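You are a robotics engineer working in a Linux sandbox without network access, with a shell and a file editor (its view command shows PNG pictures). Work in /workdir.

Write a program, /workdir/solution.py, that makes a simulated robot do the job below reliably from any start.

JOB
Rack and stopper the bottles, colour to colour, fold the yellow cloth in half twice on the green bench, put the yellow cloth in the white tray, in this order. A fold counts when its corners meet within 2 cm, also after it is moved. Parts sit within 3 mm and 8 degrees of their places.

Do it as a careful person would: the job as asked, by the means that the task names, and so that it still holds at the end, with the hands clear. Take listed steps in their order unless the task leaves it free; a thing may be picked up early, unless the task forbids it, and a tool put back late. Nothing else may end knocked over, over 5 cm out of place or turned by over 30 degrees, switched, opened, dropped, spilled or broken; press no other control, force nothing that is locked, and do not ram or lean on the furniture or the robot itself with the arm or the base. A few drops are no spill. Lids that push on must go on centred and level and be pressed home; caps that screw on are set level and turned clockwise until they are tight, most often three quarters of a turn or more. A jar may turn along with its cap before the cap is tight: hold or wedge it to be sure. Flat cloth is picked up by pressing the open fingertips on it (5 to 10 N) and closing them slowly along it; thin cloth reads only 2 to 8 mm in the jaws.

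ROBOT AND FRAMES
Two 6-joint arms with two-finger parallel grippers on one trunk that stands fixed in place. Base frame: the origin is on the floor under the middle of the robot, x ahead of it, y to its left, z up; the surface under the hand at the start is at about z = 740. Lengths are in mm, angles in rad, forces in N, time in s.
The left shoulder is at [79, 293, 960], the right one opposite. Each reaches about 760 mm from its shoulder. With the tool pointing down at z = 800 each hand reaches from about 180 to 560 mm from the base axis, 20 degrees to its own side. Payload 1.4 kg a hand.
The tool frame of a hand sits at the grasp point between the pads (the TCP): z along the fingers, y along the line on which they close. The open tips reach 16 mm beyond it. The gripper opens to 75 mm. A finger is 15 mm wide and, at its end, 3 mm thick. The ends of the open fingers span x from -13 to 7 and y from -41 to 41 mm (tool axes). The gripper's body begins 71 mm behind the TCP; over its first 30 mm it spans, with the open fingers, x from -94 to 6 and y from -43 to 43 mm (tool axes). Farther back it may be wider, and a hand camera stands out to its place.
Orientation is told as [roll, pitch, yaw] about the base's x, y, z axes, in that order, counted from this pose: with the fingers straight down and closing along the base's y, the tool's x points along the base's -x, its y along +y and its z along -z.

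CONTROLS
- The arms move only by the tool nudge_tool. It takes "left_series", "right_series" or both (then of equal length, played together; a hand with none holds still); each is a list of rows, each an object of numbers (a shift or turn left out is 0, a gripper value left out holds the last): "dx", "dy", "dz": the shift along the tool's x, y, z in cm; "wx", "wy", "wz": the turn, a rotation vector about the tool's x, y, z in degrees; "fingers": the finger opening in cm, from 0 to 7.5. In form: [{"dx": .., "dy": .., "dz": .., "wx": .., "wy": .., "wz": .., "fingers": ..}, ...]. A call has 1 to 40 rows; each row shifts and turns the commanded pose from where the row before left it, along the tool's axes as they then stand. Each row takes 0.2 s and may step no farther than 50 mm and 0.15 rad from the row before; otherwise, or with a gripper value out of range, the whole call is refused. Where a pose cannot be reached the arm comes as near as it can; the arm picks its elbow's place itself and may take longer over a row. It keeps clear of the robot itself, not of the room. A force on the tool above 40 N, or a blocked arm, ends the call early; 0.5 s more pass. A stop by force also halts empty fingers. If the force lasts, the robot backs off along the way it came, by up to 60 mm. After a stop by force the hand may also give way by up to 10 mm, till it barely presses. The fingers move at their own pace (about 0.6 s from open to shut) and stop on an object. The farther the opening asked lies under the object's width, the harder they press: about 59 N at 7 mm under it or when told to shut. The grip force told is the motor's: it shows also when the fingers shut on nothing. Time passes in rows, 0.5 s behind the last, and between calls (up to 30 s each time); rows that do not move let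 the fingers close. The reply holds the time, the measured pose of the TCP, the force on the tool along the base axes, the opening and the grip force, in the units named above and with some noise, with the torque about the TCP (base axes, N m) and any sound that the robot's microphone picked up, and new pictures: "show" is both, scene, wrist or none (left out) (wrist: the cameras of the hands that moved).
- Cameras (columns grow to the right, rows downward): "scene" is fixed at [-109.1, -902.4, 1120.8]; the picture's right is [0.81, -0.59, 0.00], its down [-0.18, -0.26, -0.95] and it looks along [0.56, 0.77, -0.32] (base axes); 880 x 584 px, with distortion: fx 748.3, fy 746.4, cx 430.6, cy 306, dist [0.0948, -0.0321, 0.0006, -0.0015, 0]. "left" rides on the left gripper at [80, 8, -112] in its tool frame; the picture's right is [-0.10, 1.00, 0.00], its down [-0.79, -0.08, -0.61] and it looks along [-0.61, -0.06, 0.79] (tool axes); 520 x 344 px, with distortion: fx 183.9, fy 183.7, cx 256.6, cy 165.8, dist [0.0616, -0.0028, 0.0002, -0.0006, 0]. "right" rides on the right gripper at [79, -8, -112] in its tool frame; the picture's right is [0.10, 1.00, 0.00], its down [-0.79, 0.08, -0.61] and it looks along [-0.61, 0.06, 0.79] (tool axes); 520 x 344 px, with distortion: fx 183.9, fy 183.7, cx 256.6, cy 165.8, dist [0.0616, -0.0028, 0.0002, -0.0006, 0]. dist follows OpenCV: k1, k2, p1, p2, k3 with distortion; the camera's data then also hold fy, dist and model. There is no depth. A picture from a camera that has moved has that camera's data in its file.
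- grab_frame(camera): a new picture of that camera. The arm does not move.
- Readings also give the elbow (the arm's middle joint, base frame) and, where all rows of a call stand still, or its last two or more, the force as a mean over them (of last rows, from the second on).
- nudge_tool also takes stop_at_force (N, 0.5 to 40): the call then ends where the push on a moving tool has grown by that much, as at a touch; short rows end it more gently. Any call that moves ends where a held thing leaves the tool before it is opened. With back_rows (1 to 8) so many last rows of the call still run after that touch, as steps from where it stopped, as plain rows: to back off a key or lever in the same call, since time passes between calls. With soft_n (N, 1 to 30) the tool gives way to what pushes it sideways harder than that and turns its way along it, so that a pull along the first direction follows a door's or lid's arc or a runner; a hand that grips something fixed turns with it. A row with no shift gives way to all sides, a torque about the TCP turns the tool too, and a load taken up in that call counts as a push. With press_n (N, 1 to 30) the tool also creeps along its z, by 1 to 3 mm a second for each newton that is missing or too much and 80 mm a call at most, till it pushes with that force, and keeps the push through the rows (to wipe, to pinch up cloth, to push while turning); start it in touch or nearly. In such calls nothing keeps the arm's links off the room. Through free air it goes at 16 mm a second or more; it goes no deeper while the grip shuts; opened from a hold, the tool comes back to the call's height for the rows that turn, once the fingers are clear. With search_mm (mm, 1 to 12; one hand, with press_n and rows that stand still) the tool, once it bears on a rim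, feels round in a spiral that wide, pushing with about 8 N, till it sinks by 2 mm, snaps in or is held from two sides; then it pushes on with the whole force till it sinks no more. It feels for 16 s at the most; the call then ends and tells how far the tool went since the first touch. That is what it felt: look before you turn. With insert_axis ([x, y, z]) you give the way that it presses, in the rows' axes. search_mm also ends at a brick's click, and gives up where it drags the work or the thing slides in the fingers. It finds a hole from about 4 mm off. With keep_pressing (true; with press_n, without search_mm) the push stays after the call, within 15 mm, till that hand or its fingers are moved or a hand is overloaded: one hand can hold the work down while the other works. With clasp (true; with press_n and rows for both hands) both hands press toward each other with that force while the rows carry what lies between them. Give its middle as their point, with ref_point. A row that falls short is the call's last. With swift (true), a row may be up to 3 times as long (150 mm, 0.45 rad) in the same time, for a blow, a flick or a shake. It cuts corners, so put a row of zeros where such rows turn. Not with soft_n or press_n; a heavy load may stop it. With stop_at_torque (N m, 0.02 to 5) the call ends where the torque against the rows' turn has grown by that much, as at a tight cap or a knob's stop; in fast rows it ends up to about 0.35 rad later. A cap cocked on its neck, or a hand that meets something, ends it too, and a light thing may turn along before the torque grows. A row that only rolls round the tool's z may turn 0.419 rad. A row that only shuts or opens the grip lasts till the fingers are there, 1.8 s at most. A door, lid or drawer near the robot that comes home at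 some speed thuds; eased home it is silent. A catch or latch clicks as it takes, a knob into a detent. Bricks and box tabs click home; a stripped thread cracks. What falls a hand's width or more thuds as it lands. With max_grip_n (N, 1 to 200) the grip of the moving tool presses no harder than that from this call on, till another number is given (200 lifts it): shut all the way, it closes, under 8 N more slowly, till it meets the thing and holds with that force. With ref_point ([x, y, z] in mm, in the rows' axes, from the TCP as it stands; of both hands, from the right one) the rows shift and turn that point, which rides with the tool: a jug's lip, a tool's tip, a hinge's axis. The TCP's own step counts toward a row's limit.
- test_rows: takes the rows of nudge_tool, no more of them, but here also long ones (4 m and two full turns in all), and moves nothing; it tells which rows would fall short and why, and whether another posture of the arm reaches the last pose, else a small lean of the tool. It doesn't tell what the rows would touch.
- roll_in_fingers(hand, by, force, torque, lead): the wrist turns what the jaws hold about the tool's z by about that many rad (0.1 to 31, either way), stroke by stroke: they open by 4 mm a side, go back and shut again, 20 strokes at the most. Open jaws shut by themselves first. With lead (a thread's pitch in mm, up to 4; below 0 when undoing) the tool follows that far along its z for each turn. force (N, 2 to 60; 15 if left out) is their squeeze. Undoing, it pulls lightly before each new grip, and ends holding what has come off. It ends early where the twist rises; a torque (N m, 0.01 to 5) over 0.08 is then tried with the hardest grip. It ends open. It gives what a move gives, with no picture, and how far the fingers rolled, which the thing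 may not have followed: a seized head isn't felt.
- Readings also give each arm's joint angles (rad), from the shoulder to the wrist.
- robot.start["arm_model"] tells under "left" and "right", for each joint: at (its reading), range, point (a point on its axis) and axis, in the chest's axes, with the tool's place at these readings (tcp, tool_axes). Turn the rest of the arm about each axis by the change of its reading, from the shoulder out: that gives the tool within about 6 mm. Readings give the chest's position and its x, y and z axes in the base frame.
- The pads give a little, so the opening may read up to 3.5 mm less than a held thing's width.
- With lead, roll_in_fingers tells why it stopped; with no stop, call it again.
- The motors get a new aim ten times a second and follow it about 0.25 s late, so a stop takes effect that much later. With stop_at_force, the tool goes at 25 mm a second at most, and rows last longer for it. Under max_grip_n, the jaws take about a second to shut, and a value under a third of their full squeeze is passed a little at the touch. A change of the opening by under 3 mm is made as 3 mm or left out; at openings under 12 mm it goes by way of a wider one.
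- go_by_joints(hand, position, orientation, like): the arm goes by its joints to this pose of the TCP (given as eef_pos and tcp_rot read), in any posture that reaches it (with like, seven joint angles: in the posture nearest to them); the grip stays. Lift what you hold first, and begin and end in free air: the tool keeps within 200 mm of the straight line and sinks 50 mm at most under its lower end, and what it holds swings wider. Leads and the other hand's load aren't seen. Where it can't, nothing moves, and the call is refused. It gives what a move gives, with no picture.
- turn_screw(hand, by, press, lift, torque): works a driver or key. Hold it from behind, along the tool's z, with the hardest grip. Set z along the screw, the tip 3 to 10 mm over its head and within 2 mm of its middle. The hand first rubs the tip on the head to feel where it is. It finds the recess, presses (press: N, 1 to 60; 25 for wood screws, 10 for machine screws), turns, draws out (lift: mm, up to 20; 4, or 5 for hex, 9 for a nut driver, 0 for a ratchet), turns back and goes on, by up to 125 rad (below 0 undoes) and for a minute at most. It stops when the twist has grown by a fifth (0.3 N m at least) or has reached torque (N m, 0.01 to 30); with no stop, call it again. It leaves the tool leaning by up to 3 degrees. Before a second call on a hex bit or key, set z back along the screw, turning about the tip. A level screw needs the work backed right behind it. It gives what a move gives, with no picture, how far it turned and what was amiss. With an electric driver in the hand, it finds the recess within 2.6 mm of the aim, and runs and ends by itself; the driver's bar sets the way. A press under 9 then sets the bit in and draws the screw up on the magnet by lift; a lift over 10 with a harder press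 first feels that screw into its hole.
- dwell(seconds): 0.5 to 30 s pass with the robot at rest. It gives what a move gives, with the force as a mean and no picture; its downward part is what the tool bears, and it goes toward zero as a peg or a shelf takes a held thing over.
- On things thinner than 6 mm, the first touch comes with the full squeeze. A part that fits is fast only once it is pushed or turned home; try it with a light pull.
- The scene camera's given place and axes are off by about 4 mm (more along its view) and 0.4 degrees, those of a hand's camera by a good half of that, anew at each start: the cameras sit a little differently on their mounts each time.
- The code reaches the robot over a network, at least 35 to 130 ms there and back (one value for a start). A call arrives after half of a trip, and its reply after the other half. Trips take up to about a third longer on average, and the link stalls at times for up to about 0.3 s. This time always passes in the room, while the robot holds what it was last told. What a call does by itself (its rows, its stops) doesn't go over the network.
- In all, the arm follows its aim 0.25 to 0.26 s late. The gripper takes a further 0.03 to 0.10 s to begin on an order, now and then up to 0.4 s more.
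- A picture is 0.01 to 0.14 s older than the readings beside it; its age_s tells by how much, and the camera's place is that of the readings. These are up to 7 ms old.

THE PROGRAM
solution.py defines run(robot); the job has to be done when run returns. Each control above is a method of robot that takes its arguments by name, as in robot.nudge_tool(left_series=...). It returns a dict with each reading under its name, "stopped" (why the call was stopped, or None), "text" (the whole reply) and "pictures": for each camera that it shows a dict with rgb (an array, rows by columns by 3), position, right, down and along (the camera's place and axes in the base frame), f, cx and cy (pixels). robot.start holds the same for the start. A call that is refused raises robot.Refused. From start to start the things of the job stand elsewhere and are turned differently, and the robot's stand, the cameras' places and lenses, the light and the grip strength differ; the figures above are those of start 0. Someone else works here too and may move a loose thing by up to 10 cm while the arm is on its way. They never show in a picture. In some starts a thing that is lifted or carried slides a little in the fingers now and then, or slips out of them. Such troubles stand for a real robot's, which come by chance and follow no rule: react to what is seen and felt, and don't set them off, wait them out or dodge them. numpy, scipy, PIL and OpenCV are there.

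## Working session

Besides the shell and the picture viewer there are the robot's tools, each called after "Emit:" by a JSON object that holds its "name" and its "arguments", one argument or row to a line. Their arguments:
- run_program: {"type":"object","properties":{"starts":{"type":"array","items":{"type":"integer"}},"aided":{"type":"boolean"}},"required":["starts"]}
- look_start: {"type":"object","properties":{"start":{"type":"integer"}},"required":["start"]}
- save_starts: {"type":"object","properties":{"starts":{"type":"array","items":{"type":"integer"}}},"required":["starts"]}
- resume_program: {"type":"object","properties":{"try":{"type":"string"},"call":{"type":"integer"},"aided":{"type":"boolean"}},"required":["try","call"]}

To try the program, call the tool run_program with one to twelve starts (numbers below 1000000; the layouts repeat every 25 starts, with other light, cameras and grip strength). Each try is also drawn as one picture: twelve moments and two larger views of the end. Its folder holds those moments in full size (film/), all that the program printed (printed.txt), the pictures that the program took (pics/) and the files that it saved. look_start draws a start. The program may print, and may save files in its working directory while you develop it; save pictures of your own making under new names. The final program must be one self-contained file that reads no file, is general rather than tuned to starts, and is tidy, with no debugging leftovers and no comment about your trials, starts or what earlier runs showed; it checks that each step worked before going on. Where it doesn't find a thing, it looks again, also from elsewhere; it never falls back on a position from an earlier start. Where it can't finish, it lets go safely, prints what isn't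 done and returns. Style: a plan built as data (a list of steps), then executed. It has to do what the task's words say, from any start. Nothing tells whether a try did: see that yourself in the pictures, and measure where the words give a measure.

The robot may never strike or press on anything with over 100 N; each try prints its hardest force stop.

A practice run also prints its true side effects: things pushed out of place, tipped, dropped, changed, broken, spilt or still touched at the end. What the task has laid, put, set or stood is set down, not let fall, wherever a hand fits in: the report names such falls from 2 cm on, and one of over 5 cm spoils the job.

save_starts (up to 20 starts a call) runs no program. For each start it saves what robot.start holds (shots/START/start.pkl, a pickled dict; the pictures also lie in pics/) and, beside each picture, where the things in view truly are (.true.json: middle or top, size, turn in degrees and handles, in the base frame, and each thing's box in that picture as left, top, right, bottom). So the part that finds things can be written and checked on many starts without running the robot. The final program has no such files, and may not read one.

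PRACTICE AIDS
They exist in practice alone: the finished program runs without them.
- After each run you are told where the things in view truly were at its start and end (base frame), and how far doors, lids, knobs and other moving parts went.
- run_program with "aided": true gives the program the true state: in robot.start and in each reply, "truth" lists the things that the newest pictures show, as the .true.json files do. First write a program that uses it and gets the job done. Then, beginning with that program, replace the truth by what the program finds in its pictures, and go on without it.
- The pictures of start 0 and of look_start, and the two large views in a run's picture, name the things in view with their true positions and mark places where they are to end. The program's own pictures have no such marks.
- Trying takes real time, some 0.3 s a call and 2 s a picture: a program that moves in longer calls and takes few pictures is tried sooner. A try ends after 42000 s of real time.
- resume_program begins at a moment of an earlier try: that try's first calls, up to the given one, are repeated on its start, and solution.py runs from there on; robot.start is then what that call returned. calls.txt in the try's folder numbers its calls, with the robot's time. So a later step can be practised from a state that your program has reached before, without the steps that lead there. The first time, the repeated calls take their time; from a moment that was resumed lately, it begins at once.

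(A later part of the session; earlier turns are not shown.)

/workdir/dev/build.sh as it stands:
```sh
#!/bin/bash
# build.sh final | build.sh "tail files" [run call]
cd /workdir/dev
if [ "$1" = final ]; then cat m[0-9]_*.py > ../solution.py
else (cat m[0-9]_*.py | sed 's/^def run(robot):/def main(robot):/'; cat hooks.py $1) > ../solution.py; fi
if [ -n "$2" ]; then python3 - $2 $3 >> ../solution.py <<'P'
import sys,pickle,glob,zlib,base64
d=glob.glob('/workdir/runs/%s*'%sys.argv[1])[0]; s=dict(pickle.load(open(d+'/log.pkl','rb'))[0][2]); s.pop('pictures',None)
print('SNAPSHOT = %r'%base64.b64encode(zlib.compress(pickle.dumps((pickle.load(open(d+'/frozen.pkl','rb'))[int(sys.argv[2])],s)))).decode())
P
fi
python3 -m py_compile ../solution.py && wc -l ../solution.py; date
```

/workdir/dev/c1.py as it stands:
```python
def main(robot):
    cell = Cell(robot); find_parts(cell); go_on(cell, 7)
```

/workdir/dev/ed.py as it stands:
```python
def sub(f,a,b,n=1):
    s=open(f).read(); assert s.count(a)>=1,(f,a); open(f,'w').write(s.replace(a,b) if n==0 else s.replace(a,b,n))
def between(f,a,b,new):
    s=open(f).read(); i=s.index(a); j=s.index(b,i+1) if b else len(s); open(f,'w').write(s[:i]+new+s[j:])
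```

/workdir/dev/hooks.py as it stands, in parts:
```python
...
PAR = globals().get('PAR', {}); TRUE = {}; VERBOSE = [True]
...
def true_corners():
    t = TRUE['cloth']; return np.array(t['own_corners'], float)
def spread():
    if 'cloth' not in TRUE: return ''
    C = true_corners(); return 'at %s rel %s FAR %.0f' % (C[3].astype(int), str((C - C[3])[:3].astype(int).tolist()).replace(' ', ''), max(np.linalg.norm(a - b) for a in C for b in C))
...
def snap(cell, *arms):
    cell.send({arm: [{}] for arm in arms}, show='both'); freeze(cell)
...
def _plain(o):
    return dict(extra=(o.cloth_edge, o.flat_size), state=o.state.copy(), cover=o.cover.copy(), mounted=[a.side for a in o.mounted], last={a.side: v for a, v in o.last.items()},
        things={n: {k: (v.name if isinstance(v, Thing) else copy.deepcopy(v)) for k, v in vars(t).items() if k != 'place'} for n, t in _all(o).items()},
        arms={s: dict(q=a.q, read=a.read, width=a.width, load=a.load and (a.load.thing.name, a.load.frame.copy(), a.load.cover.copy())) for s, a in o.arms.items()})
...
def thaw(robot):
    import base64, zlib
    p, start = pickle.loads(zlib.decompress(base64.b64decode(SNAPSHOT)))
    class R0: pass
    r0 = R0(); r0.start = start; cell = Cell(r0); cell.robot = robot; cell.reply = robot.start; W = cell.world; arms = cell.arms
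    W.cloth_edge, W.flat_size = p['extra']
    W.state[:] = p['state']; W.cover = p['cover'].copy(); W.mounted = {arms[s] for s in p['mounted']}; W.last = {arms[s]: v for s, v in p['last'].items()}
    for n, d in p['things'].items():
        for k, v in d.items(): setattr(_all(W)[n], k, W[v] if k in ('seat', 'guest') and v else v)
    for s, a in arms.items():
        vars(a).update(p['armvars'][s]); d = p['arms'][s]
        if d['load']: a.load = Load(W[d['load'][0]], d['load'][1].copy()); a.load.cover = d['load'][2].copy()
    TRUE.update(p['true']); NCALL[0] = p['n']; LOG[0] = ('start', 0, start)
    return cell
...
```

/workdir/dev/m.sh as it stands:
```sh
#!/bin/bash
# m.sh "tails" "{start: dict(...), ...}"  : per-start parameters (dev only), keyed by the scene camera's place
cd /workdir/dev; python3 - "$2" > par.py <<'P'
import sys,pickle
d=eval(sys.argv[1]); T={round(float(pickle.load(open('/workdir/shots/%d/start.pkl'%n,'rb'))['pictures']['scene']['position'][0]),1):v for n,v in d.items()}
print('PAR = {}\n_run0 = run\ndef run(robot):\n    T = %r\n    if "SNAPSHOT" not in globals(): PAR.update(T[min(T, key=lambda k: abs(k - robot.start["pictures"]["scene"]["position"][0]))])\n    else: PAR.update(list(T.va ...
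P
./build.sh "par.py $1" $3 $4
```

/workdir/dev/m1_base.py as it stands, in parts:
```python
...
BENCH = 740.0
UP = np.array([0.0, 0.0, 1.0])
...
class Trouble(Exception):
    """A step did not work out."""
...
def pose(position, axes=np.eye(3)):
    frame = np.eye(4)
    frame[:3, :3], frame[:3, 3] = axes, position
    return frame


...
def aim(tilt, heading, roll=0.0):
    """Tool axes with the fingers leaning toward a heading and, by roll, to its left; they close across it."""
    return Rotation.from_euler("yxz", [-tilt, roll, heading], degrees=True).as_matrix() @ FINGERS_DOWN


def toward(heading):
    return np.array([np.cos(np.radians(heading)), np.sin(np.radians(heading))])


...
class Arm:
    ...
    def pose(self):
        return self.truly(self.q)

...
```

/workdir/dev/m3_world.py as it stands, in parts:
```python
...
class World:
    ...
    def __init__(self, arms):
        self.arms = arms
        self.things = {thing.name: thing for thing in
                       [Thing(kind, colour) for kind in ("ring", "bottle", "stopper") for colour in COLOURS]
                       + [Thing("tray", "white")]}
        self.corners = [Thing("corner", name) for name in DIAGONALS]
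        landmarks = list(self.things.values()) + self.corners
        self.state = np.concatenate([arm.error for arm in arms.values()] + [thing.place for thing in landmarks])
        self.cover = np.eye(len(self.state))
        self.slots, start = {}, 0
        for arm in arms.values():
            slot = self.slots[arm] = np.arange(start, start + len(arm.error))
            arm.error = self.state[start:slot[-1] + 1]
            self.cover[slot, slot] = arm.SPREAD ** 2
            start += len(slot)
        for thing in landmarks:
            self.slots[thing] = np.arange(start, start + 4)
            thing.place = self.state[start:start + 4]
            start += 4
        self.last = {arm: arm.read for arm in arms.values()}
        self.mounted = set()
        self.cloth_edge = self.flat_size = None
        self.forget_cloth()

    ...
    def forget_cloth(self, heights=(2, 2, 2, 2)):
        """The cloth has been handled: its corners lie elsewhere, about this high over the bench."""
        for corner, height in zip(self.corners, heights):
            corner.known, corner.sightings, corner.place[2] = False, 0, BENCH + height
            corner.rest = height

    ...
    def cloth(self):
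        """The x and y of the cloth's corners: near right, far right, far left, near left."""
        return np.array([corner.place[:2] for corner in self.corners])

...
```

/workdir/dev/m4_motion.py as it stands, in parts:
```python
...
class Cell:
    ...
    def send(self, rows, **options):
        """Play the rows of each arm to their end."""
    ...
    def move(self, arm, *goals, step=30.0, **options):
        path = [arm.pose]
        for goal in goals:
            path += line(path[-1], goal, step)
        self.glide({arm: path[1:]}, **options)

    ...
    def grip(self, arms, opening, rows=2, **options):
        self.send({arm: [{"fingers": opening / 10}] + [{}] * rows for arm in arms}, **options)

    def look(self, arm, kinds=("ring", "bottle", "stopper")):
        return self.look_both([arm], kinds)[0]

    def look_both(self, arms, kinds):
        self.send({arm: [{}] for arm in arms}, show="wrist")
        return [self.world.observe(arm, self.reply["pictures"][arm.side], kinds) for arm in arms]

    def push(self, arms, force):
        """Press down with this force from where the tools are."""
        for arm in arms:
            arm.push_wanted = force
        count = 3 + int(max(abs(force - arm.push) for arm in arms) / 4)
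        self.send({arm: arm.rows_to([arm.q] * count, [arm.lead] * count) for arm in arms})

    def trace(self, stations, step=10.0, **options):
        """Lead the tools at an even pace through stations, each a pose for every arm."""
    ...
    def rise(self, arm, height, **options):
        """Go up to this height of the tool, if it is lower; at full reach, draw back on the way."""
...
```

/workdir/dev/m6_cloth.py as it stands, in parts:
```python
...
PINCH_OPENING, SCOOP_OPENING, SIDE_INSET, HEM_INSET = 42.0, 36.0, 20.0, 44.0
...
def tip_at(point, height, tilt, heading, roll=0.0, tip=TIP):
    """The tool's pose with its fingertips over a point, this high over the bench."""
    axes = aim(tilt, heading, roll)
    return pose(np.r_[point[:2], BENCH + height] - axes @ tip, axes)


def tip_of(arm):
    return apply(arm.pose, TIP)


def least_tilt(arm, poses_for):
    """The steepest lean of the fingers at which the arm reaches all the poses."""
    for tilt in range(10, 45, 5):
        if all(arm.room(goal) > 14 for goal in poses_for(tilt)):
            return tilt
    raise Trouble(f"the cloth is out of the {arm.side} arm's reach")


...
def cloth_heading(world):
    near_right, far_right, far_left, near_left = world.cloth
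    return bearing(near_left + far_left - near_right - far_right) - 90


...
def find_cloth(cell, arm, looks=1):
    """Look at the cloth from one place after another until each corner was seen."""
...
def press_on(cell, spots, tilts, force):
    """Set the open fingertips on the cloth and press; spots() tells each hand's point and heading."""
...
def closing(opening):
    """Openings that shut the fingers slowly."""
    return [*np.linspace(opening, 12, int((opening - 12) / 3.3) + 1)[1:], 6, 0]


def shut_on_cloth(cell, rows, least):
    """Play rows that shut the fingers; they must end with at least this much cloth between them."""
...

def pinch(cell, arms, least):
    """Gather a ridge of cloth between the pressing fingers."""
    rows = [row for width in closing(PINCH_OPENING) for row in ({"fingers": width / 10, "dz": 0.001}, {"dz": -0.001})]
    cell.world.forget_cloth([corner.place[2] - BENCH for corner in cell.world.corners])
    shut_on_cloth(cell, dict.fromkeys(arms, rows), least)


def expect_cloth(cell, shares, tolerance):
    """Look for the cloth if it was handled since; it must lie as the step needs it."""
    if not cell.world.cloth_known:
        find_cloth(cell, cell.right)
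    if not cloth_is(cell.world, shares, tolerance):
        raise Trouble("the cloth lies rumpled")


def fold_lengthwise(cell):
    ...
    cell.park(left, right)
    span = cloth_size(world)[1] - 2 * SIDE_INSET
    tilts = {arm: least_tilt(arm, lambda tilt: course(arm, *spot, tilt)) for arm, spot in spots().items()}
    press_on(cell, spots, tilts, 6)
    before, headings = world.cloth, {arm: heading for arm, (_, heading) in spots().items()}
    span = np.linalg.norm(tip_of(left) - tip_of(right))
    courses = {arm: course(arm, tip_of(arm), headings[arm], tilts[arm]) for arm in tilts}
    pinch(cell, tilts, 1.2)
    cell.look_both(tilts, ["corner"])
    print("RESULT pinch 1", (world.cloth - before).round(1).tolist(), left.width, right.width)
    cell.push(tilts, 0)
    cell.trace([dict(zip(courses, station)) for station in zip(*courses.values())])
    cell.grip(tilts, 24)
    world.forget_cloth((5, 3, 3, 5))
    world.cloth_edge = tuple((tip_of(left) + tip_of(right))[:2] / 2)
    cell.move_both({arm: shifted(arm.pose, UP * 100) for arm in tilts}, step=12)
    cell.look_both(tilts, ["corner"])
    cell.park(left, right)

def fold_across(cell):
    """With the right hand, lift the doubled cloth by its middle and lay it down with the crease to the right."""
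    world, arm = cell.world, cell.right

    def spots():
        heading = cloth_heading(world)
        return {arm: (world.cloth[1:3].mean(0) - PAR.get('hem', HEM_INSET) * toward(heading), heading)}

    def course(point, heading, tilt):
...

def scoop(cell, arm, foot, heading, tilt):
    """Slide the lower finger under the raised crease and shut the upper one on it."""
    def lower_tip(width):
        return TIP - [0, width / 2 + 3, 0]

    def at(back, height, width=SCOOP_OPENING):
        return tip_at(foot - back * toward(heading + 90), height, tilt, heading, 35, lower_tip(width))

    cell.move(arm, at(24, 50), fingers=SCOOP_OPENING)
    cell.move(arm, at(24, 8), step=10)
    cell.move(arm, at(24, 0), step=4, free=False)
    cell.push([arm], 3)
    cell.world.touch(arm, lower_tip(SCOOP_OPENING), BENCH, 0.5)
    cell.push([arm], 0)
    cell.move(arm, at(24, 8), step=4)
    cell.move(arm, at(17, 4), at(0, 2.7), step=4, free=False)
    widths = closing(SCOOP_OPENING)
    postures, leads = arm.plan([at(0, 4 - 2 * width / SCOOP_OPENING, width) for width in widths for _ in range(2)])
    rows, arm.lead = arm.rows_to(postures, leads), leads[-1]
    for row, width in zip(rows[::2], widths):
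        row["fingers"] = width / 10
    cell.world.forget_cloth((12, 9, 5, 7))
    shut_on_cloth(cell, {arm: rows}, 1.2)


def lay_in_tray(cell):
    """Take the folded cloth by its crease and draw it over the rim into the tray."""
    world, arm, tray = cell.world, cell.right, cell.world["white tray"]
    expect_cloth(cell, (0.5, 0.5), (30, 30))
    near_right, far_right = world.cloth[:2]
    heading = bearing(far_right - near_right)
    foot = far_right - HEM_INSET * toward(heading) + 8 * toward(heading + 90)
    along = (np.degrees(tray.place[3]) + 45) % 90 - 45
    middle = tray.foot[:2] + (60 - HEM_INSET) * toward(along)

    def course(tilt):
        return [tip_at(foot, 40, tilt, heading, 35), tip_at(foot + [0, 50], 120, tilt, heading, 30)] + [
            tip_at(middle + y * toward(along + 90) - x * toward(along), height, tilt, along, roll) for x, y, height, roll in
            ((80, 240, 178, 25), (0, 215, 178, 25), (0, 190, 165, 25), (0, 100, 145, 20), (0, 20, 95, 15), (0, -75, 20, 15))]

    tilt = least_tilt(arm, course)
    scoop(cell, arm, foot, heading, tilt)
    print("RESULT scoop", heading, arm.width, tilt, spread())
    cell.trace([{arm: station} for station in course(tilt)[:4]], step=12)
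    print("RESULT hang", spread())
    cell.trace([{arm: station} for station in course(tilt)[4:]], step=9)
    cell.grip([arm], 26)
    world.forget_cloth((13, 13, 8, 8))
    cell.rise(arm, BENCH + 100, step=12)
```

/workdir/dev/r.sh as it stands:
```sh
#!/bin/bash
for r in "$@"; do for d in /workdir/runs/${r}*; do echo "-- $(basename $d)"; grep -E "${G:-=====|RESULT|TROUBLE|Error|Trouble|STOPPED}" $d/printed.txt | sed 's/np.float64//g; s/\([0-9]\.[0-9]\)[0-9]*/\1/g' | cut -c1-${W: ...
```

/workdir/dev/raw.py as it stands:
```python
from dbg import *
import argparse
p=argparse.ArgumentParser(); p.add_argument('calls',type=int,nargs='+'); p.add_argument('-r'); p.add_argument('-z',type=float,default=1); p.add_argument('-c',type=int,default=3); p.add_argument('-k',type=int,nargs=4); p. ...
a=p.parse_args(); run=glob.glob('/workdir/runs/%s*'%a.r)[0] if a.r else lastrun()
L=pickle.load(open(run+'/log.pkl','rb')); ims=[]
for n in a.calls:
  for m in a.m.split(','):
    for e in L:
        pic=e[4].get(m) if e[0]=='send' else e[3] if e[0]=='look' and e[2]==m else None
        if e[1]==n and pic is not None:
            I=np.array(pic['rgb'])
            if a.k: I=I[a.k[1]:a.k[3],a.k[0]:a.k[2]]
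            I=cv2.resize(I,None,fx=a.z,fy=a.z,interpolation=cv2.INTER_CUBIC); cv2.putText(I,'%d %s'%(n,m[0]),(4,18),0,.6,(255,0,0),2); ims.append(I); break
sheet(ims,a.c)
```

View /workdir/runs/037_start7/film.png

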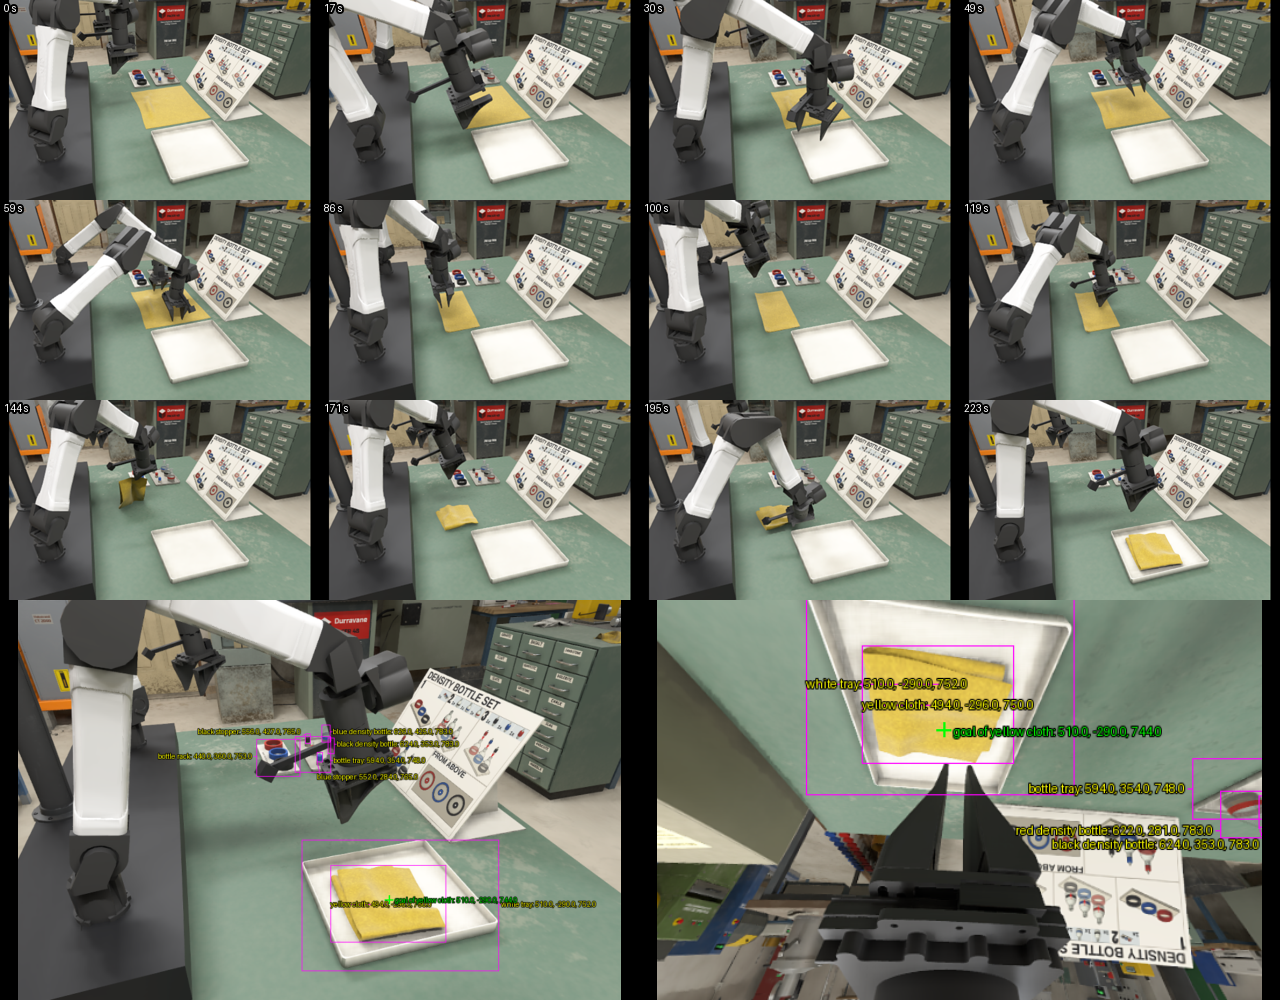

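```bash
cd /workdir/dev; cat > f1.py <<'E'
def crel():
    C = true_corners(); return str(C[:, :2].round().astype(int).tolist()).replace(' ', '')
def slow(cell, arm, widths, **o):
    rows = [row for w in widths for row in ({"fingers": w / 10, "dz": 0.001}, {"dz": -0.001})]
    try: cell.send({arm: rows + [{}, {}]}, **o)
    except Trouble: pass
    print('RESULT at', widths[-1], arm.width, cell.reply[arm.side + '_finger_force'], crel())
def main(robot):
    cell = thaw(robot); world, arm = cell.world, cell.right
    for hem in (56, 44):
        def spots():
            heading = cloth_heading(world)
            return {arm: (world.cloth[1:3].mean(0) - hem * toward(heading), heading)}
        press_on(cell, spots, {arm: 10}, 7); print('RESULT pressed', crel()); snap(cell, arm)
        slow(cell, arm, [39, 35.5, 32]); snap(cell, arm)
        slow(cell, arm, [28.5, 25, 21.5]); snap(cell, arm)
        slow(cell, arm, [18, 15, 11.8]); snap(cell, arm)
        slow(cell, arm, [8.6]); slow(cell, arm, [5.4]); snap(cell, arm)
        slow(cell, arm, [9, 12.3, 16, 19.3, 22.6, 26, 29.3, 32.6, 36, 39.3, 42.6]); snap(cell, arm)
        cell.push([arm], 0); cell.rise(arm, BENCH + 100); snap(cell, arm); print('RESULT up', crel())
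        find_cloth(cell, arm)
E
./build.sh f1.py 037_start7 50
```

```text
1844 ../solution.py
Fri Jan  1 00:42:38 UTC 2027
```

Emit:
{"name": "resume_program", "arguments": {
  "try": "037_start7",
  "call": 50,
  "aided": true
}}

```text
start 7: the program ran to its end; ended at 201 s after 58 calls; force stops 0; side effects: none; picture: runs/038_start7/film.png
truly, at the start (base frame, mm): bottle rack middle [440.0, 360.0, 753.0], turned -90.0 degrees; red density bottle middle [622.0, 281.0, 783.0], turned -92.0 degrees; red stopper middle [554.0, 355.0, 765.0], turned -92.0 degrees; blue density bottle middle [626.0, 425.0, 783.0], turned -92.0 degrees; blue stopper middle [552.0, 284.0, 765.0], turned -92.0 degrees; black density bottle middle [624.0, 353.0, 783.0], turned -92.0 degrees; black stopper middle [556.0, 427.0, 765.0], turned -92.0 degrees; yellow cloth middle [514.0, 40.0, 741.0], its own corners [[367.0, -126.0, 741.0], [664.0, -129.0, 742.0], [662.0, 210.0, 741.0], [364.0, 206.0, 746.0]], 100% lying open; green bench top [520.0, 40.0, 740.0], turned -90.0 degrees; cloth tray top [510.0, -290.0, 744.0], turned -90.0 degrees; white tray middle [510.0, -290.0, 752.0], turned -90.0 degrees
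truly, at the end (base frame, mm): bottle rack middle [440.0, 360.0, 753.0], turned -90.0 degrees; red density bottle middle [622.0, 281.0, 783.0], turned -92.0 degrees; red stopper middle [554.0, 355.0, 765.0], turned -92.0 degrees; blue density bottle middle [626.0, 425.0, 783.0], turned -92.0 degrees; blue stopper middle [552.0, 284.0, 765.0], turned -92.0 degrees; black density bottle middle [624.0, 353.0, 783.0], turned -92.0 degrees; black stopper middle [556.0, 427.0, 765.0], turned -92.0 degrees; yellow cloth middle [358.0, 42.0, 742.0], its own corners [[422.0, -123.0, 741.0], [428.0, -123.0, 746.0], [435.0, 204.0, 742.0], [433.0, 205.0, 741.0]], 50% lying open; green bench top [520.0, 40.0, 740.0], turned -90.0 degrees; cloth tray top [510.0, -290.0, 744.0], turned -90.0 degrees; white tray middle [510.0, -290.0, 752.0], turned -90.0 degrees; bottle tray middle [594.0, 354.0, 748.0], turned -92.0 degrees
```

```bash
cd /workdir/dev; G="RESULT|TROUBLE|Error|snap" W=120 ./r.sh 038 | sed 's/ R\[.*//'
```

```text
-- 038_start7
RESULT pressed [[422,-125],[428,-128],[427,211],[423,211]]
#62 118s snap
RESULT at 32 31.4 1.0 [[423,-117],[429,-120],[427,208],[424,209]]
#64 121s snap
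RESULT at 21.5 20.2 1.1 [[421,-112],[427,-113],[427,203],[423,203]]
#66 125s snap
RESULT at 11.8 11.0 2.1 [[421,-108],[426,-109],[429,198],[425,198]]
#68 128s snap
RESULT at 8.6 8.6 0.1 [[422,-107],[427,-108],[432,191],[428,193]]
RESULT at 5.4 5.3 0.1 [[422,-107],[428,-108],[432,191],[428,193]]
#71 132s snap
RESULT at 42.6 41.6 0.0 [[420,-121],[426,-122],[430,207],[426,209]]
#73 139s snap
#76 142s snap
RESULT up [[420,-121],[426,-122],[430,207],[426,209]]
RESULT pressed [[420,-121],[426,-122],[430,207],[426,209]]
#91 162s snap
RESULT at 32 30.9 1.2 [[422,-116],[427,-116],[432,203],[428,205]]
#93 166s snap
RESULT at 21.5 19.8 1.9 [[425,-109],[430,-109],[436,196],[432,198]]
#95 170s snap
RESULT at 11.8 11.0 2.7 [[427,-104],[433,-103],[438,191],[434,193]]
#97 173s snap
TROUBLE stopped in row 1 (right hand): the held thing left the tool; the commanded pose is now the measured one
RESULT at 8.6 7.0 0.3 [[427,-103],[433,-103],[438,191],[434,193]]
RESULT at 5.4 4.6 1.1 [[427,-104],[432,-104],[438,191],[434,193]]
#100 177s snap
RESULT at 42.6 42.9 0.1 [[422,-123],[428,-123],[435,204],[433,205]]
#102 193s snap
#105 197s snap
RESULT up [[422,-123],[428,-123],[435,204],[433,205]]
```

```bash
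cd /workdir/dev; python3 raw.py -r 038 -m right -c 4 -k 60 0 460 220 64 66 68 71 73 76 93 95 97 100 102 105
```

```text
(no output)
```

View /workdir/pics/a.png

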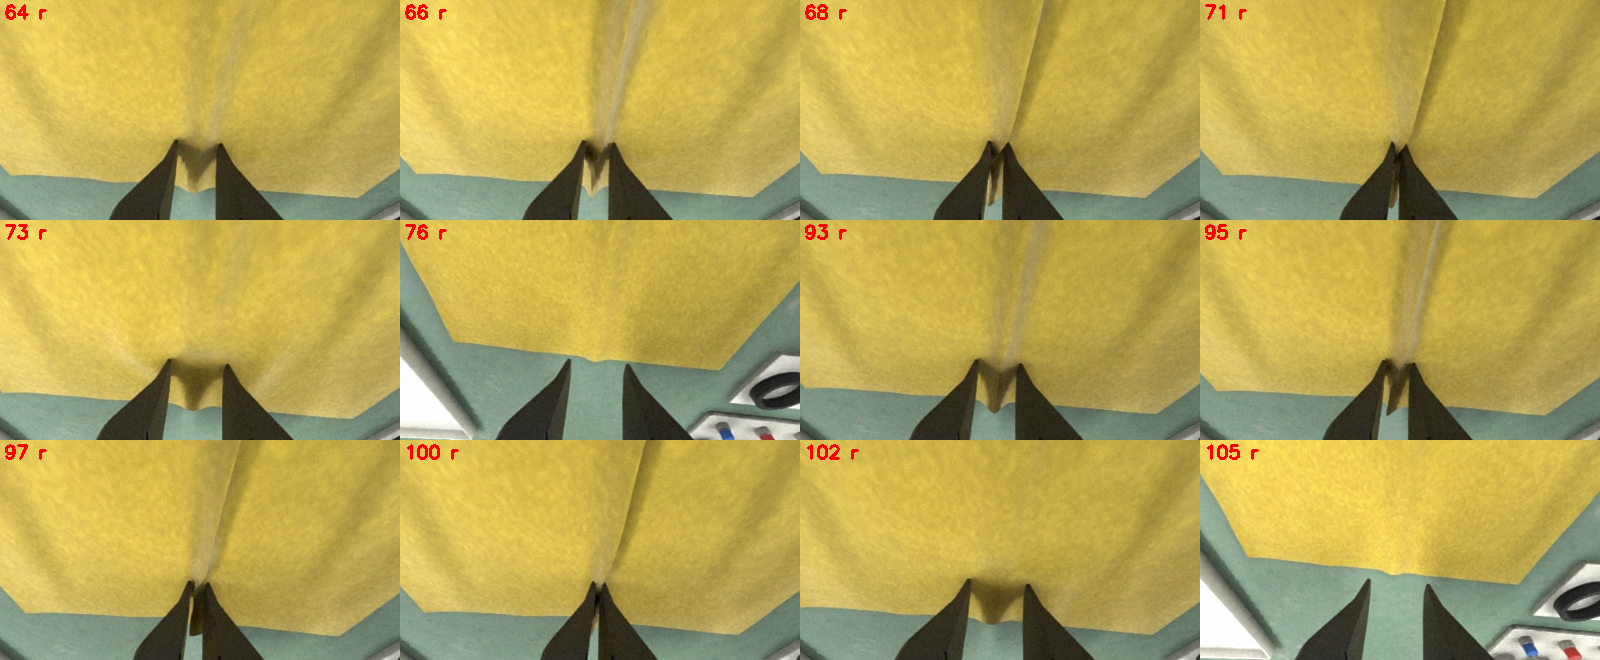

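```bash
cd /workdir/dev; python3 - <<'E'
from ed import *
between('m6_cloth.py','def pinch(','def expect_cloth','''def rubbing(openings, pace=2):
    """Rows that take the fingers through these openings while the hand stays in place."""
    return [row for width in openings
            for row in [{"fingers": width / 10, "dz": 0.001}, {"dz": -0.001}] + [{}] * (pace - 2)]


def pinch(cell, arms, least):
    """Gather a ridge of cloth between the pressing fingers."""
    cell.world.forget_cloth([corner.place[2] - BENCH for corner in cell.world.corners])
    shut_on_cloth(cell, dict.fromkeys(arms, rubbing(closing(PINCH_OPENING), PAR.get('pace', 2))), least)


def smooth_out(cell, arm):
    """Undo a pinch: the pressing fingers open and draw the ridge flat."""
    cell.push([arm], 7)
    with suppress(Trouble):
        cell.send({arm: rubbing(np.arange(6, PINCH_OPENING + 12, 3.3))})
    cell.push([arm], 0)
    cell.rise(arm, BENCH + 100, step=12)
    cell.world.forget_cloth((5, 3, 3, 5))


''')
between('m6_cloth.py','def fold_across(','def scoop','''def pinch_both_layers(cell, arm, inset, tilt):
    """Pinch the middle of the doubled cloth near its hems; True if both layers came up in one clean ridge."""
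    world = cell.world

    def spots():
        heading = cloth_heading(world)
        return {arm: (world.cloth[1:3].mean(0) - inset * toward(heading), heading)}

    press_on(cell, spots, {arm: tilt}, PAR.get('force', 7))
    before, heading = world.cloth, cloth_heading(world)
    pinch(cell, [arm], 1.2)
    cell.look(arm, ["corner"])
    print("RESULT pinch 2", (world.cloth - before)[1:3].round(1).tolist(), arm.width, tilt)
    # Behind a clean ridge the crease stays flat, so that the ends of the cloth swing outward.
    swing = (world.cloth - before)[1:3].mean(0) @ toward(heading)
    return swing > 3 and arm.width > world.ridge_width + 0.5


def fold_across(cell):
    """With the right hand, lift the doubled cloth by its middle and lay it down with the crease to the right."""
    world, arm = cell.world, cell.right

    def course(point, heading, tilt):
        return [tip_at(point, 30, tilt, heading), tip_at(point + [0, 20], 120, tilt, heading, 10)] + [
            tip_at(point + [0, y], height, tilt, 0, roll) for y, height, roll in
            PAR.get('lay', ((70, 185, 30), (110, 180, 30), (100, 158, 30), (-15, 135, 30), (-135, 12, 30)))]

    cell.move(cell.left, pose([230, 480, BENCH + 200], aim(10, 30)))
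    for inset in PAR.get('hem', (40, 44, 37, 48)):
        expect_cloth(cell, (0.5, 1), (20, 60))
        heading = cloth_heading(world)
        tilt = least_tilt(arm, lambda tilt: course(world.cloth[1:3].mean(0) - inset * toward(heading), heading, tilt))
        if pinch_both_layers(cell, arm, inset, tilt):
            break
        smooth_out(cell, arm)
    else:
        raise Trouble("cannot take both layers of the cloth")
    cell.push([arm], 0)
    for station in course(tip_of(arm)[:2], heading, tilt):
        cell.trace([{arm: station}], step=9)
        print("RESULT way", tip_of(arm).round(), (true_corners() - tip_of(arm) * [1, 1, 0] - UP * BENCH).round().astype(int).tolist(), arm.width)
    print("RESULT laid", spread())
    cell.grip([arm], 24)
    world.forget_cloth((12, 9, 5, 7))
    world.cloth_edge = tuple(tip_of(arm)[:2] + [-75, 80])
    cell.rise(arm, BENCH + 125, step=12)


''')
sub('m6_cloth.py','''    cell.look_both(tilts, ["corner"])
    print("RESULT pinch 1"''','''    world.ridge_width = right.width
    cell.look_both(tilts, ["corner"])
    print("RESULT pinch 1"''')
sub('m3_world.py','self.cloth_edge = self.flat_size = None','self.cloth_edge = self.flat_size = self.ridge_width = None')
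sub('hooks.py','extra=(o.cloth_edge, o.flat_size)','extra=(o.cloth_edge, o.flat_size, o.ridge_width)')
sub('hooks.py',"W.cloth_edge, W.flat_size = p['extra']","W.cloth_edge, W.flat_size, W.ridge_width = (*p['extra'], 2.1)[:3]")
sub('m6_cloth.py','''    cell.trace([{arm: station} for station in course(tilt)[:4]], step=12)
    print("RESULT hang", spread())
    cell.trace([{arm: station} for station in course(tilt)[4:]], step=9)
''','''    for station in course(tilt):
        cell.trace([{arm: station}], step=10)
        print("RESULT tway", tip_of(arm).round(), (true_corners() - tip_of(arm) * [1, 1, 0] - UP * BENCH).round().astype(int).tolist(), arm.width)
''')
E
./m.sh c1.py "{s: dict(pace=(2,4)[s%2]) for s in range(0,12)}"
```

```text
1864 ../solution.py
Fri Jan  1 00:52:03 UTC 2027
```

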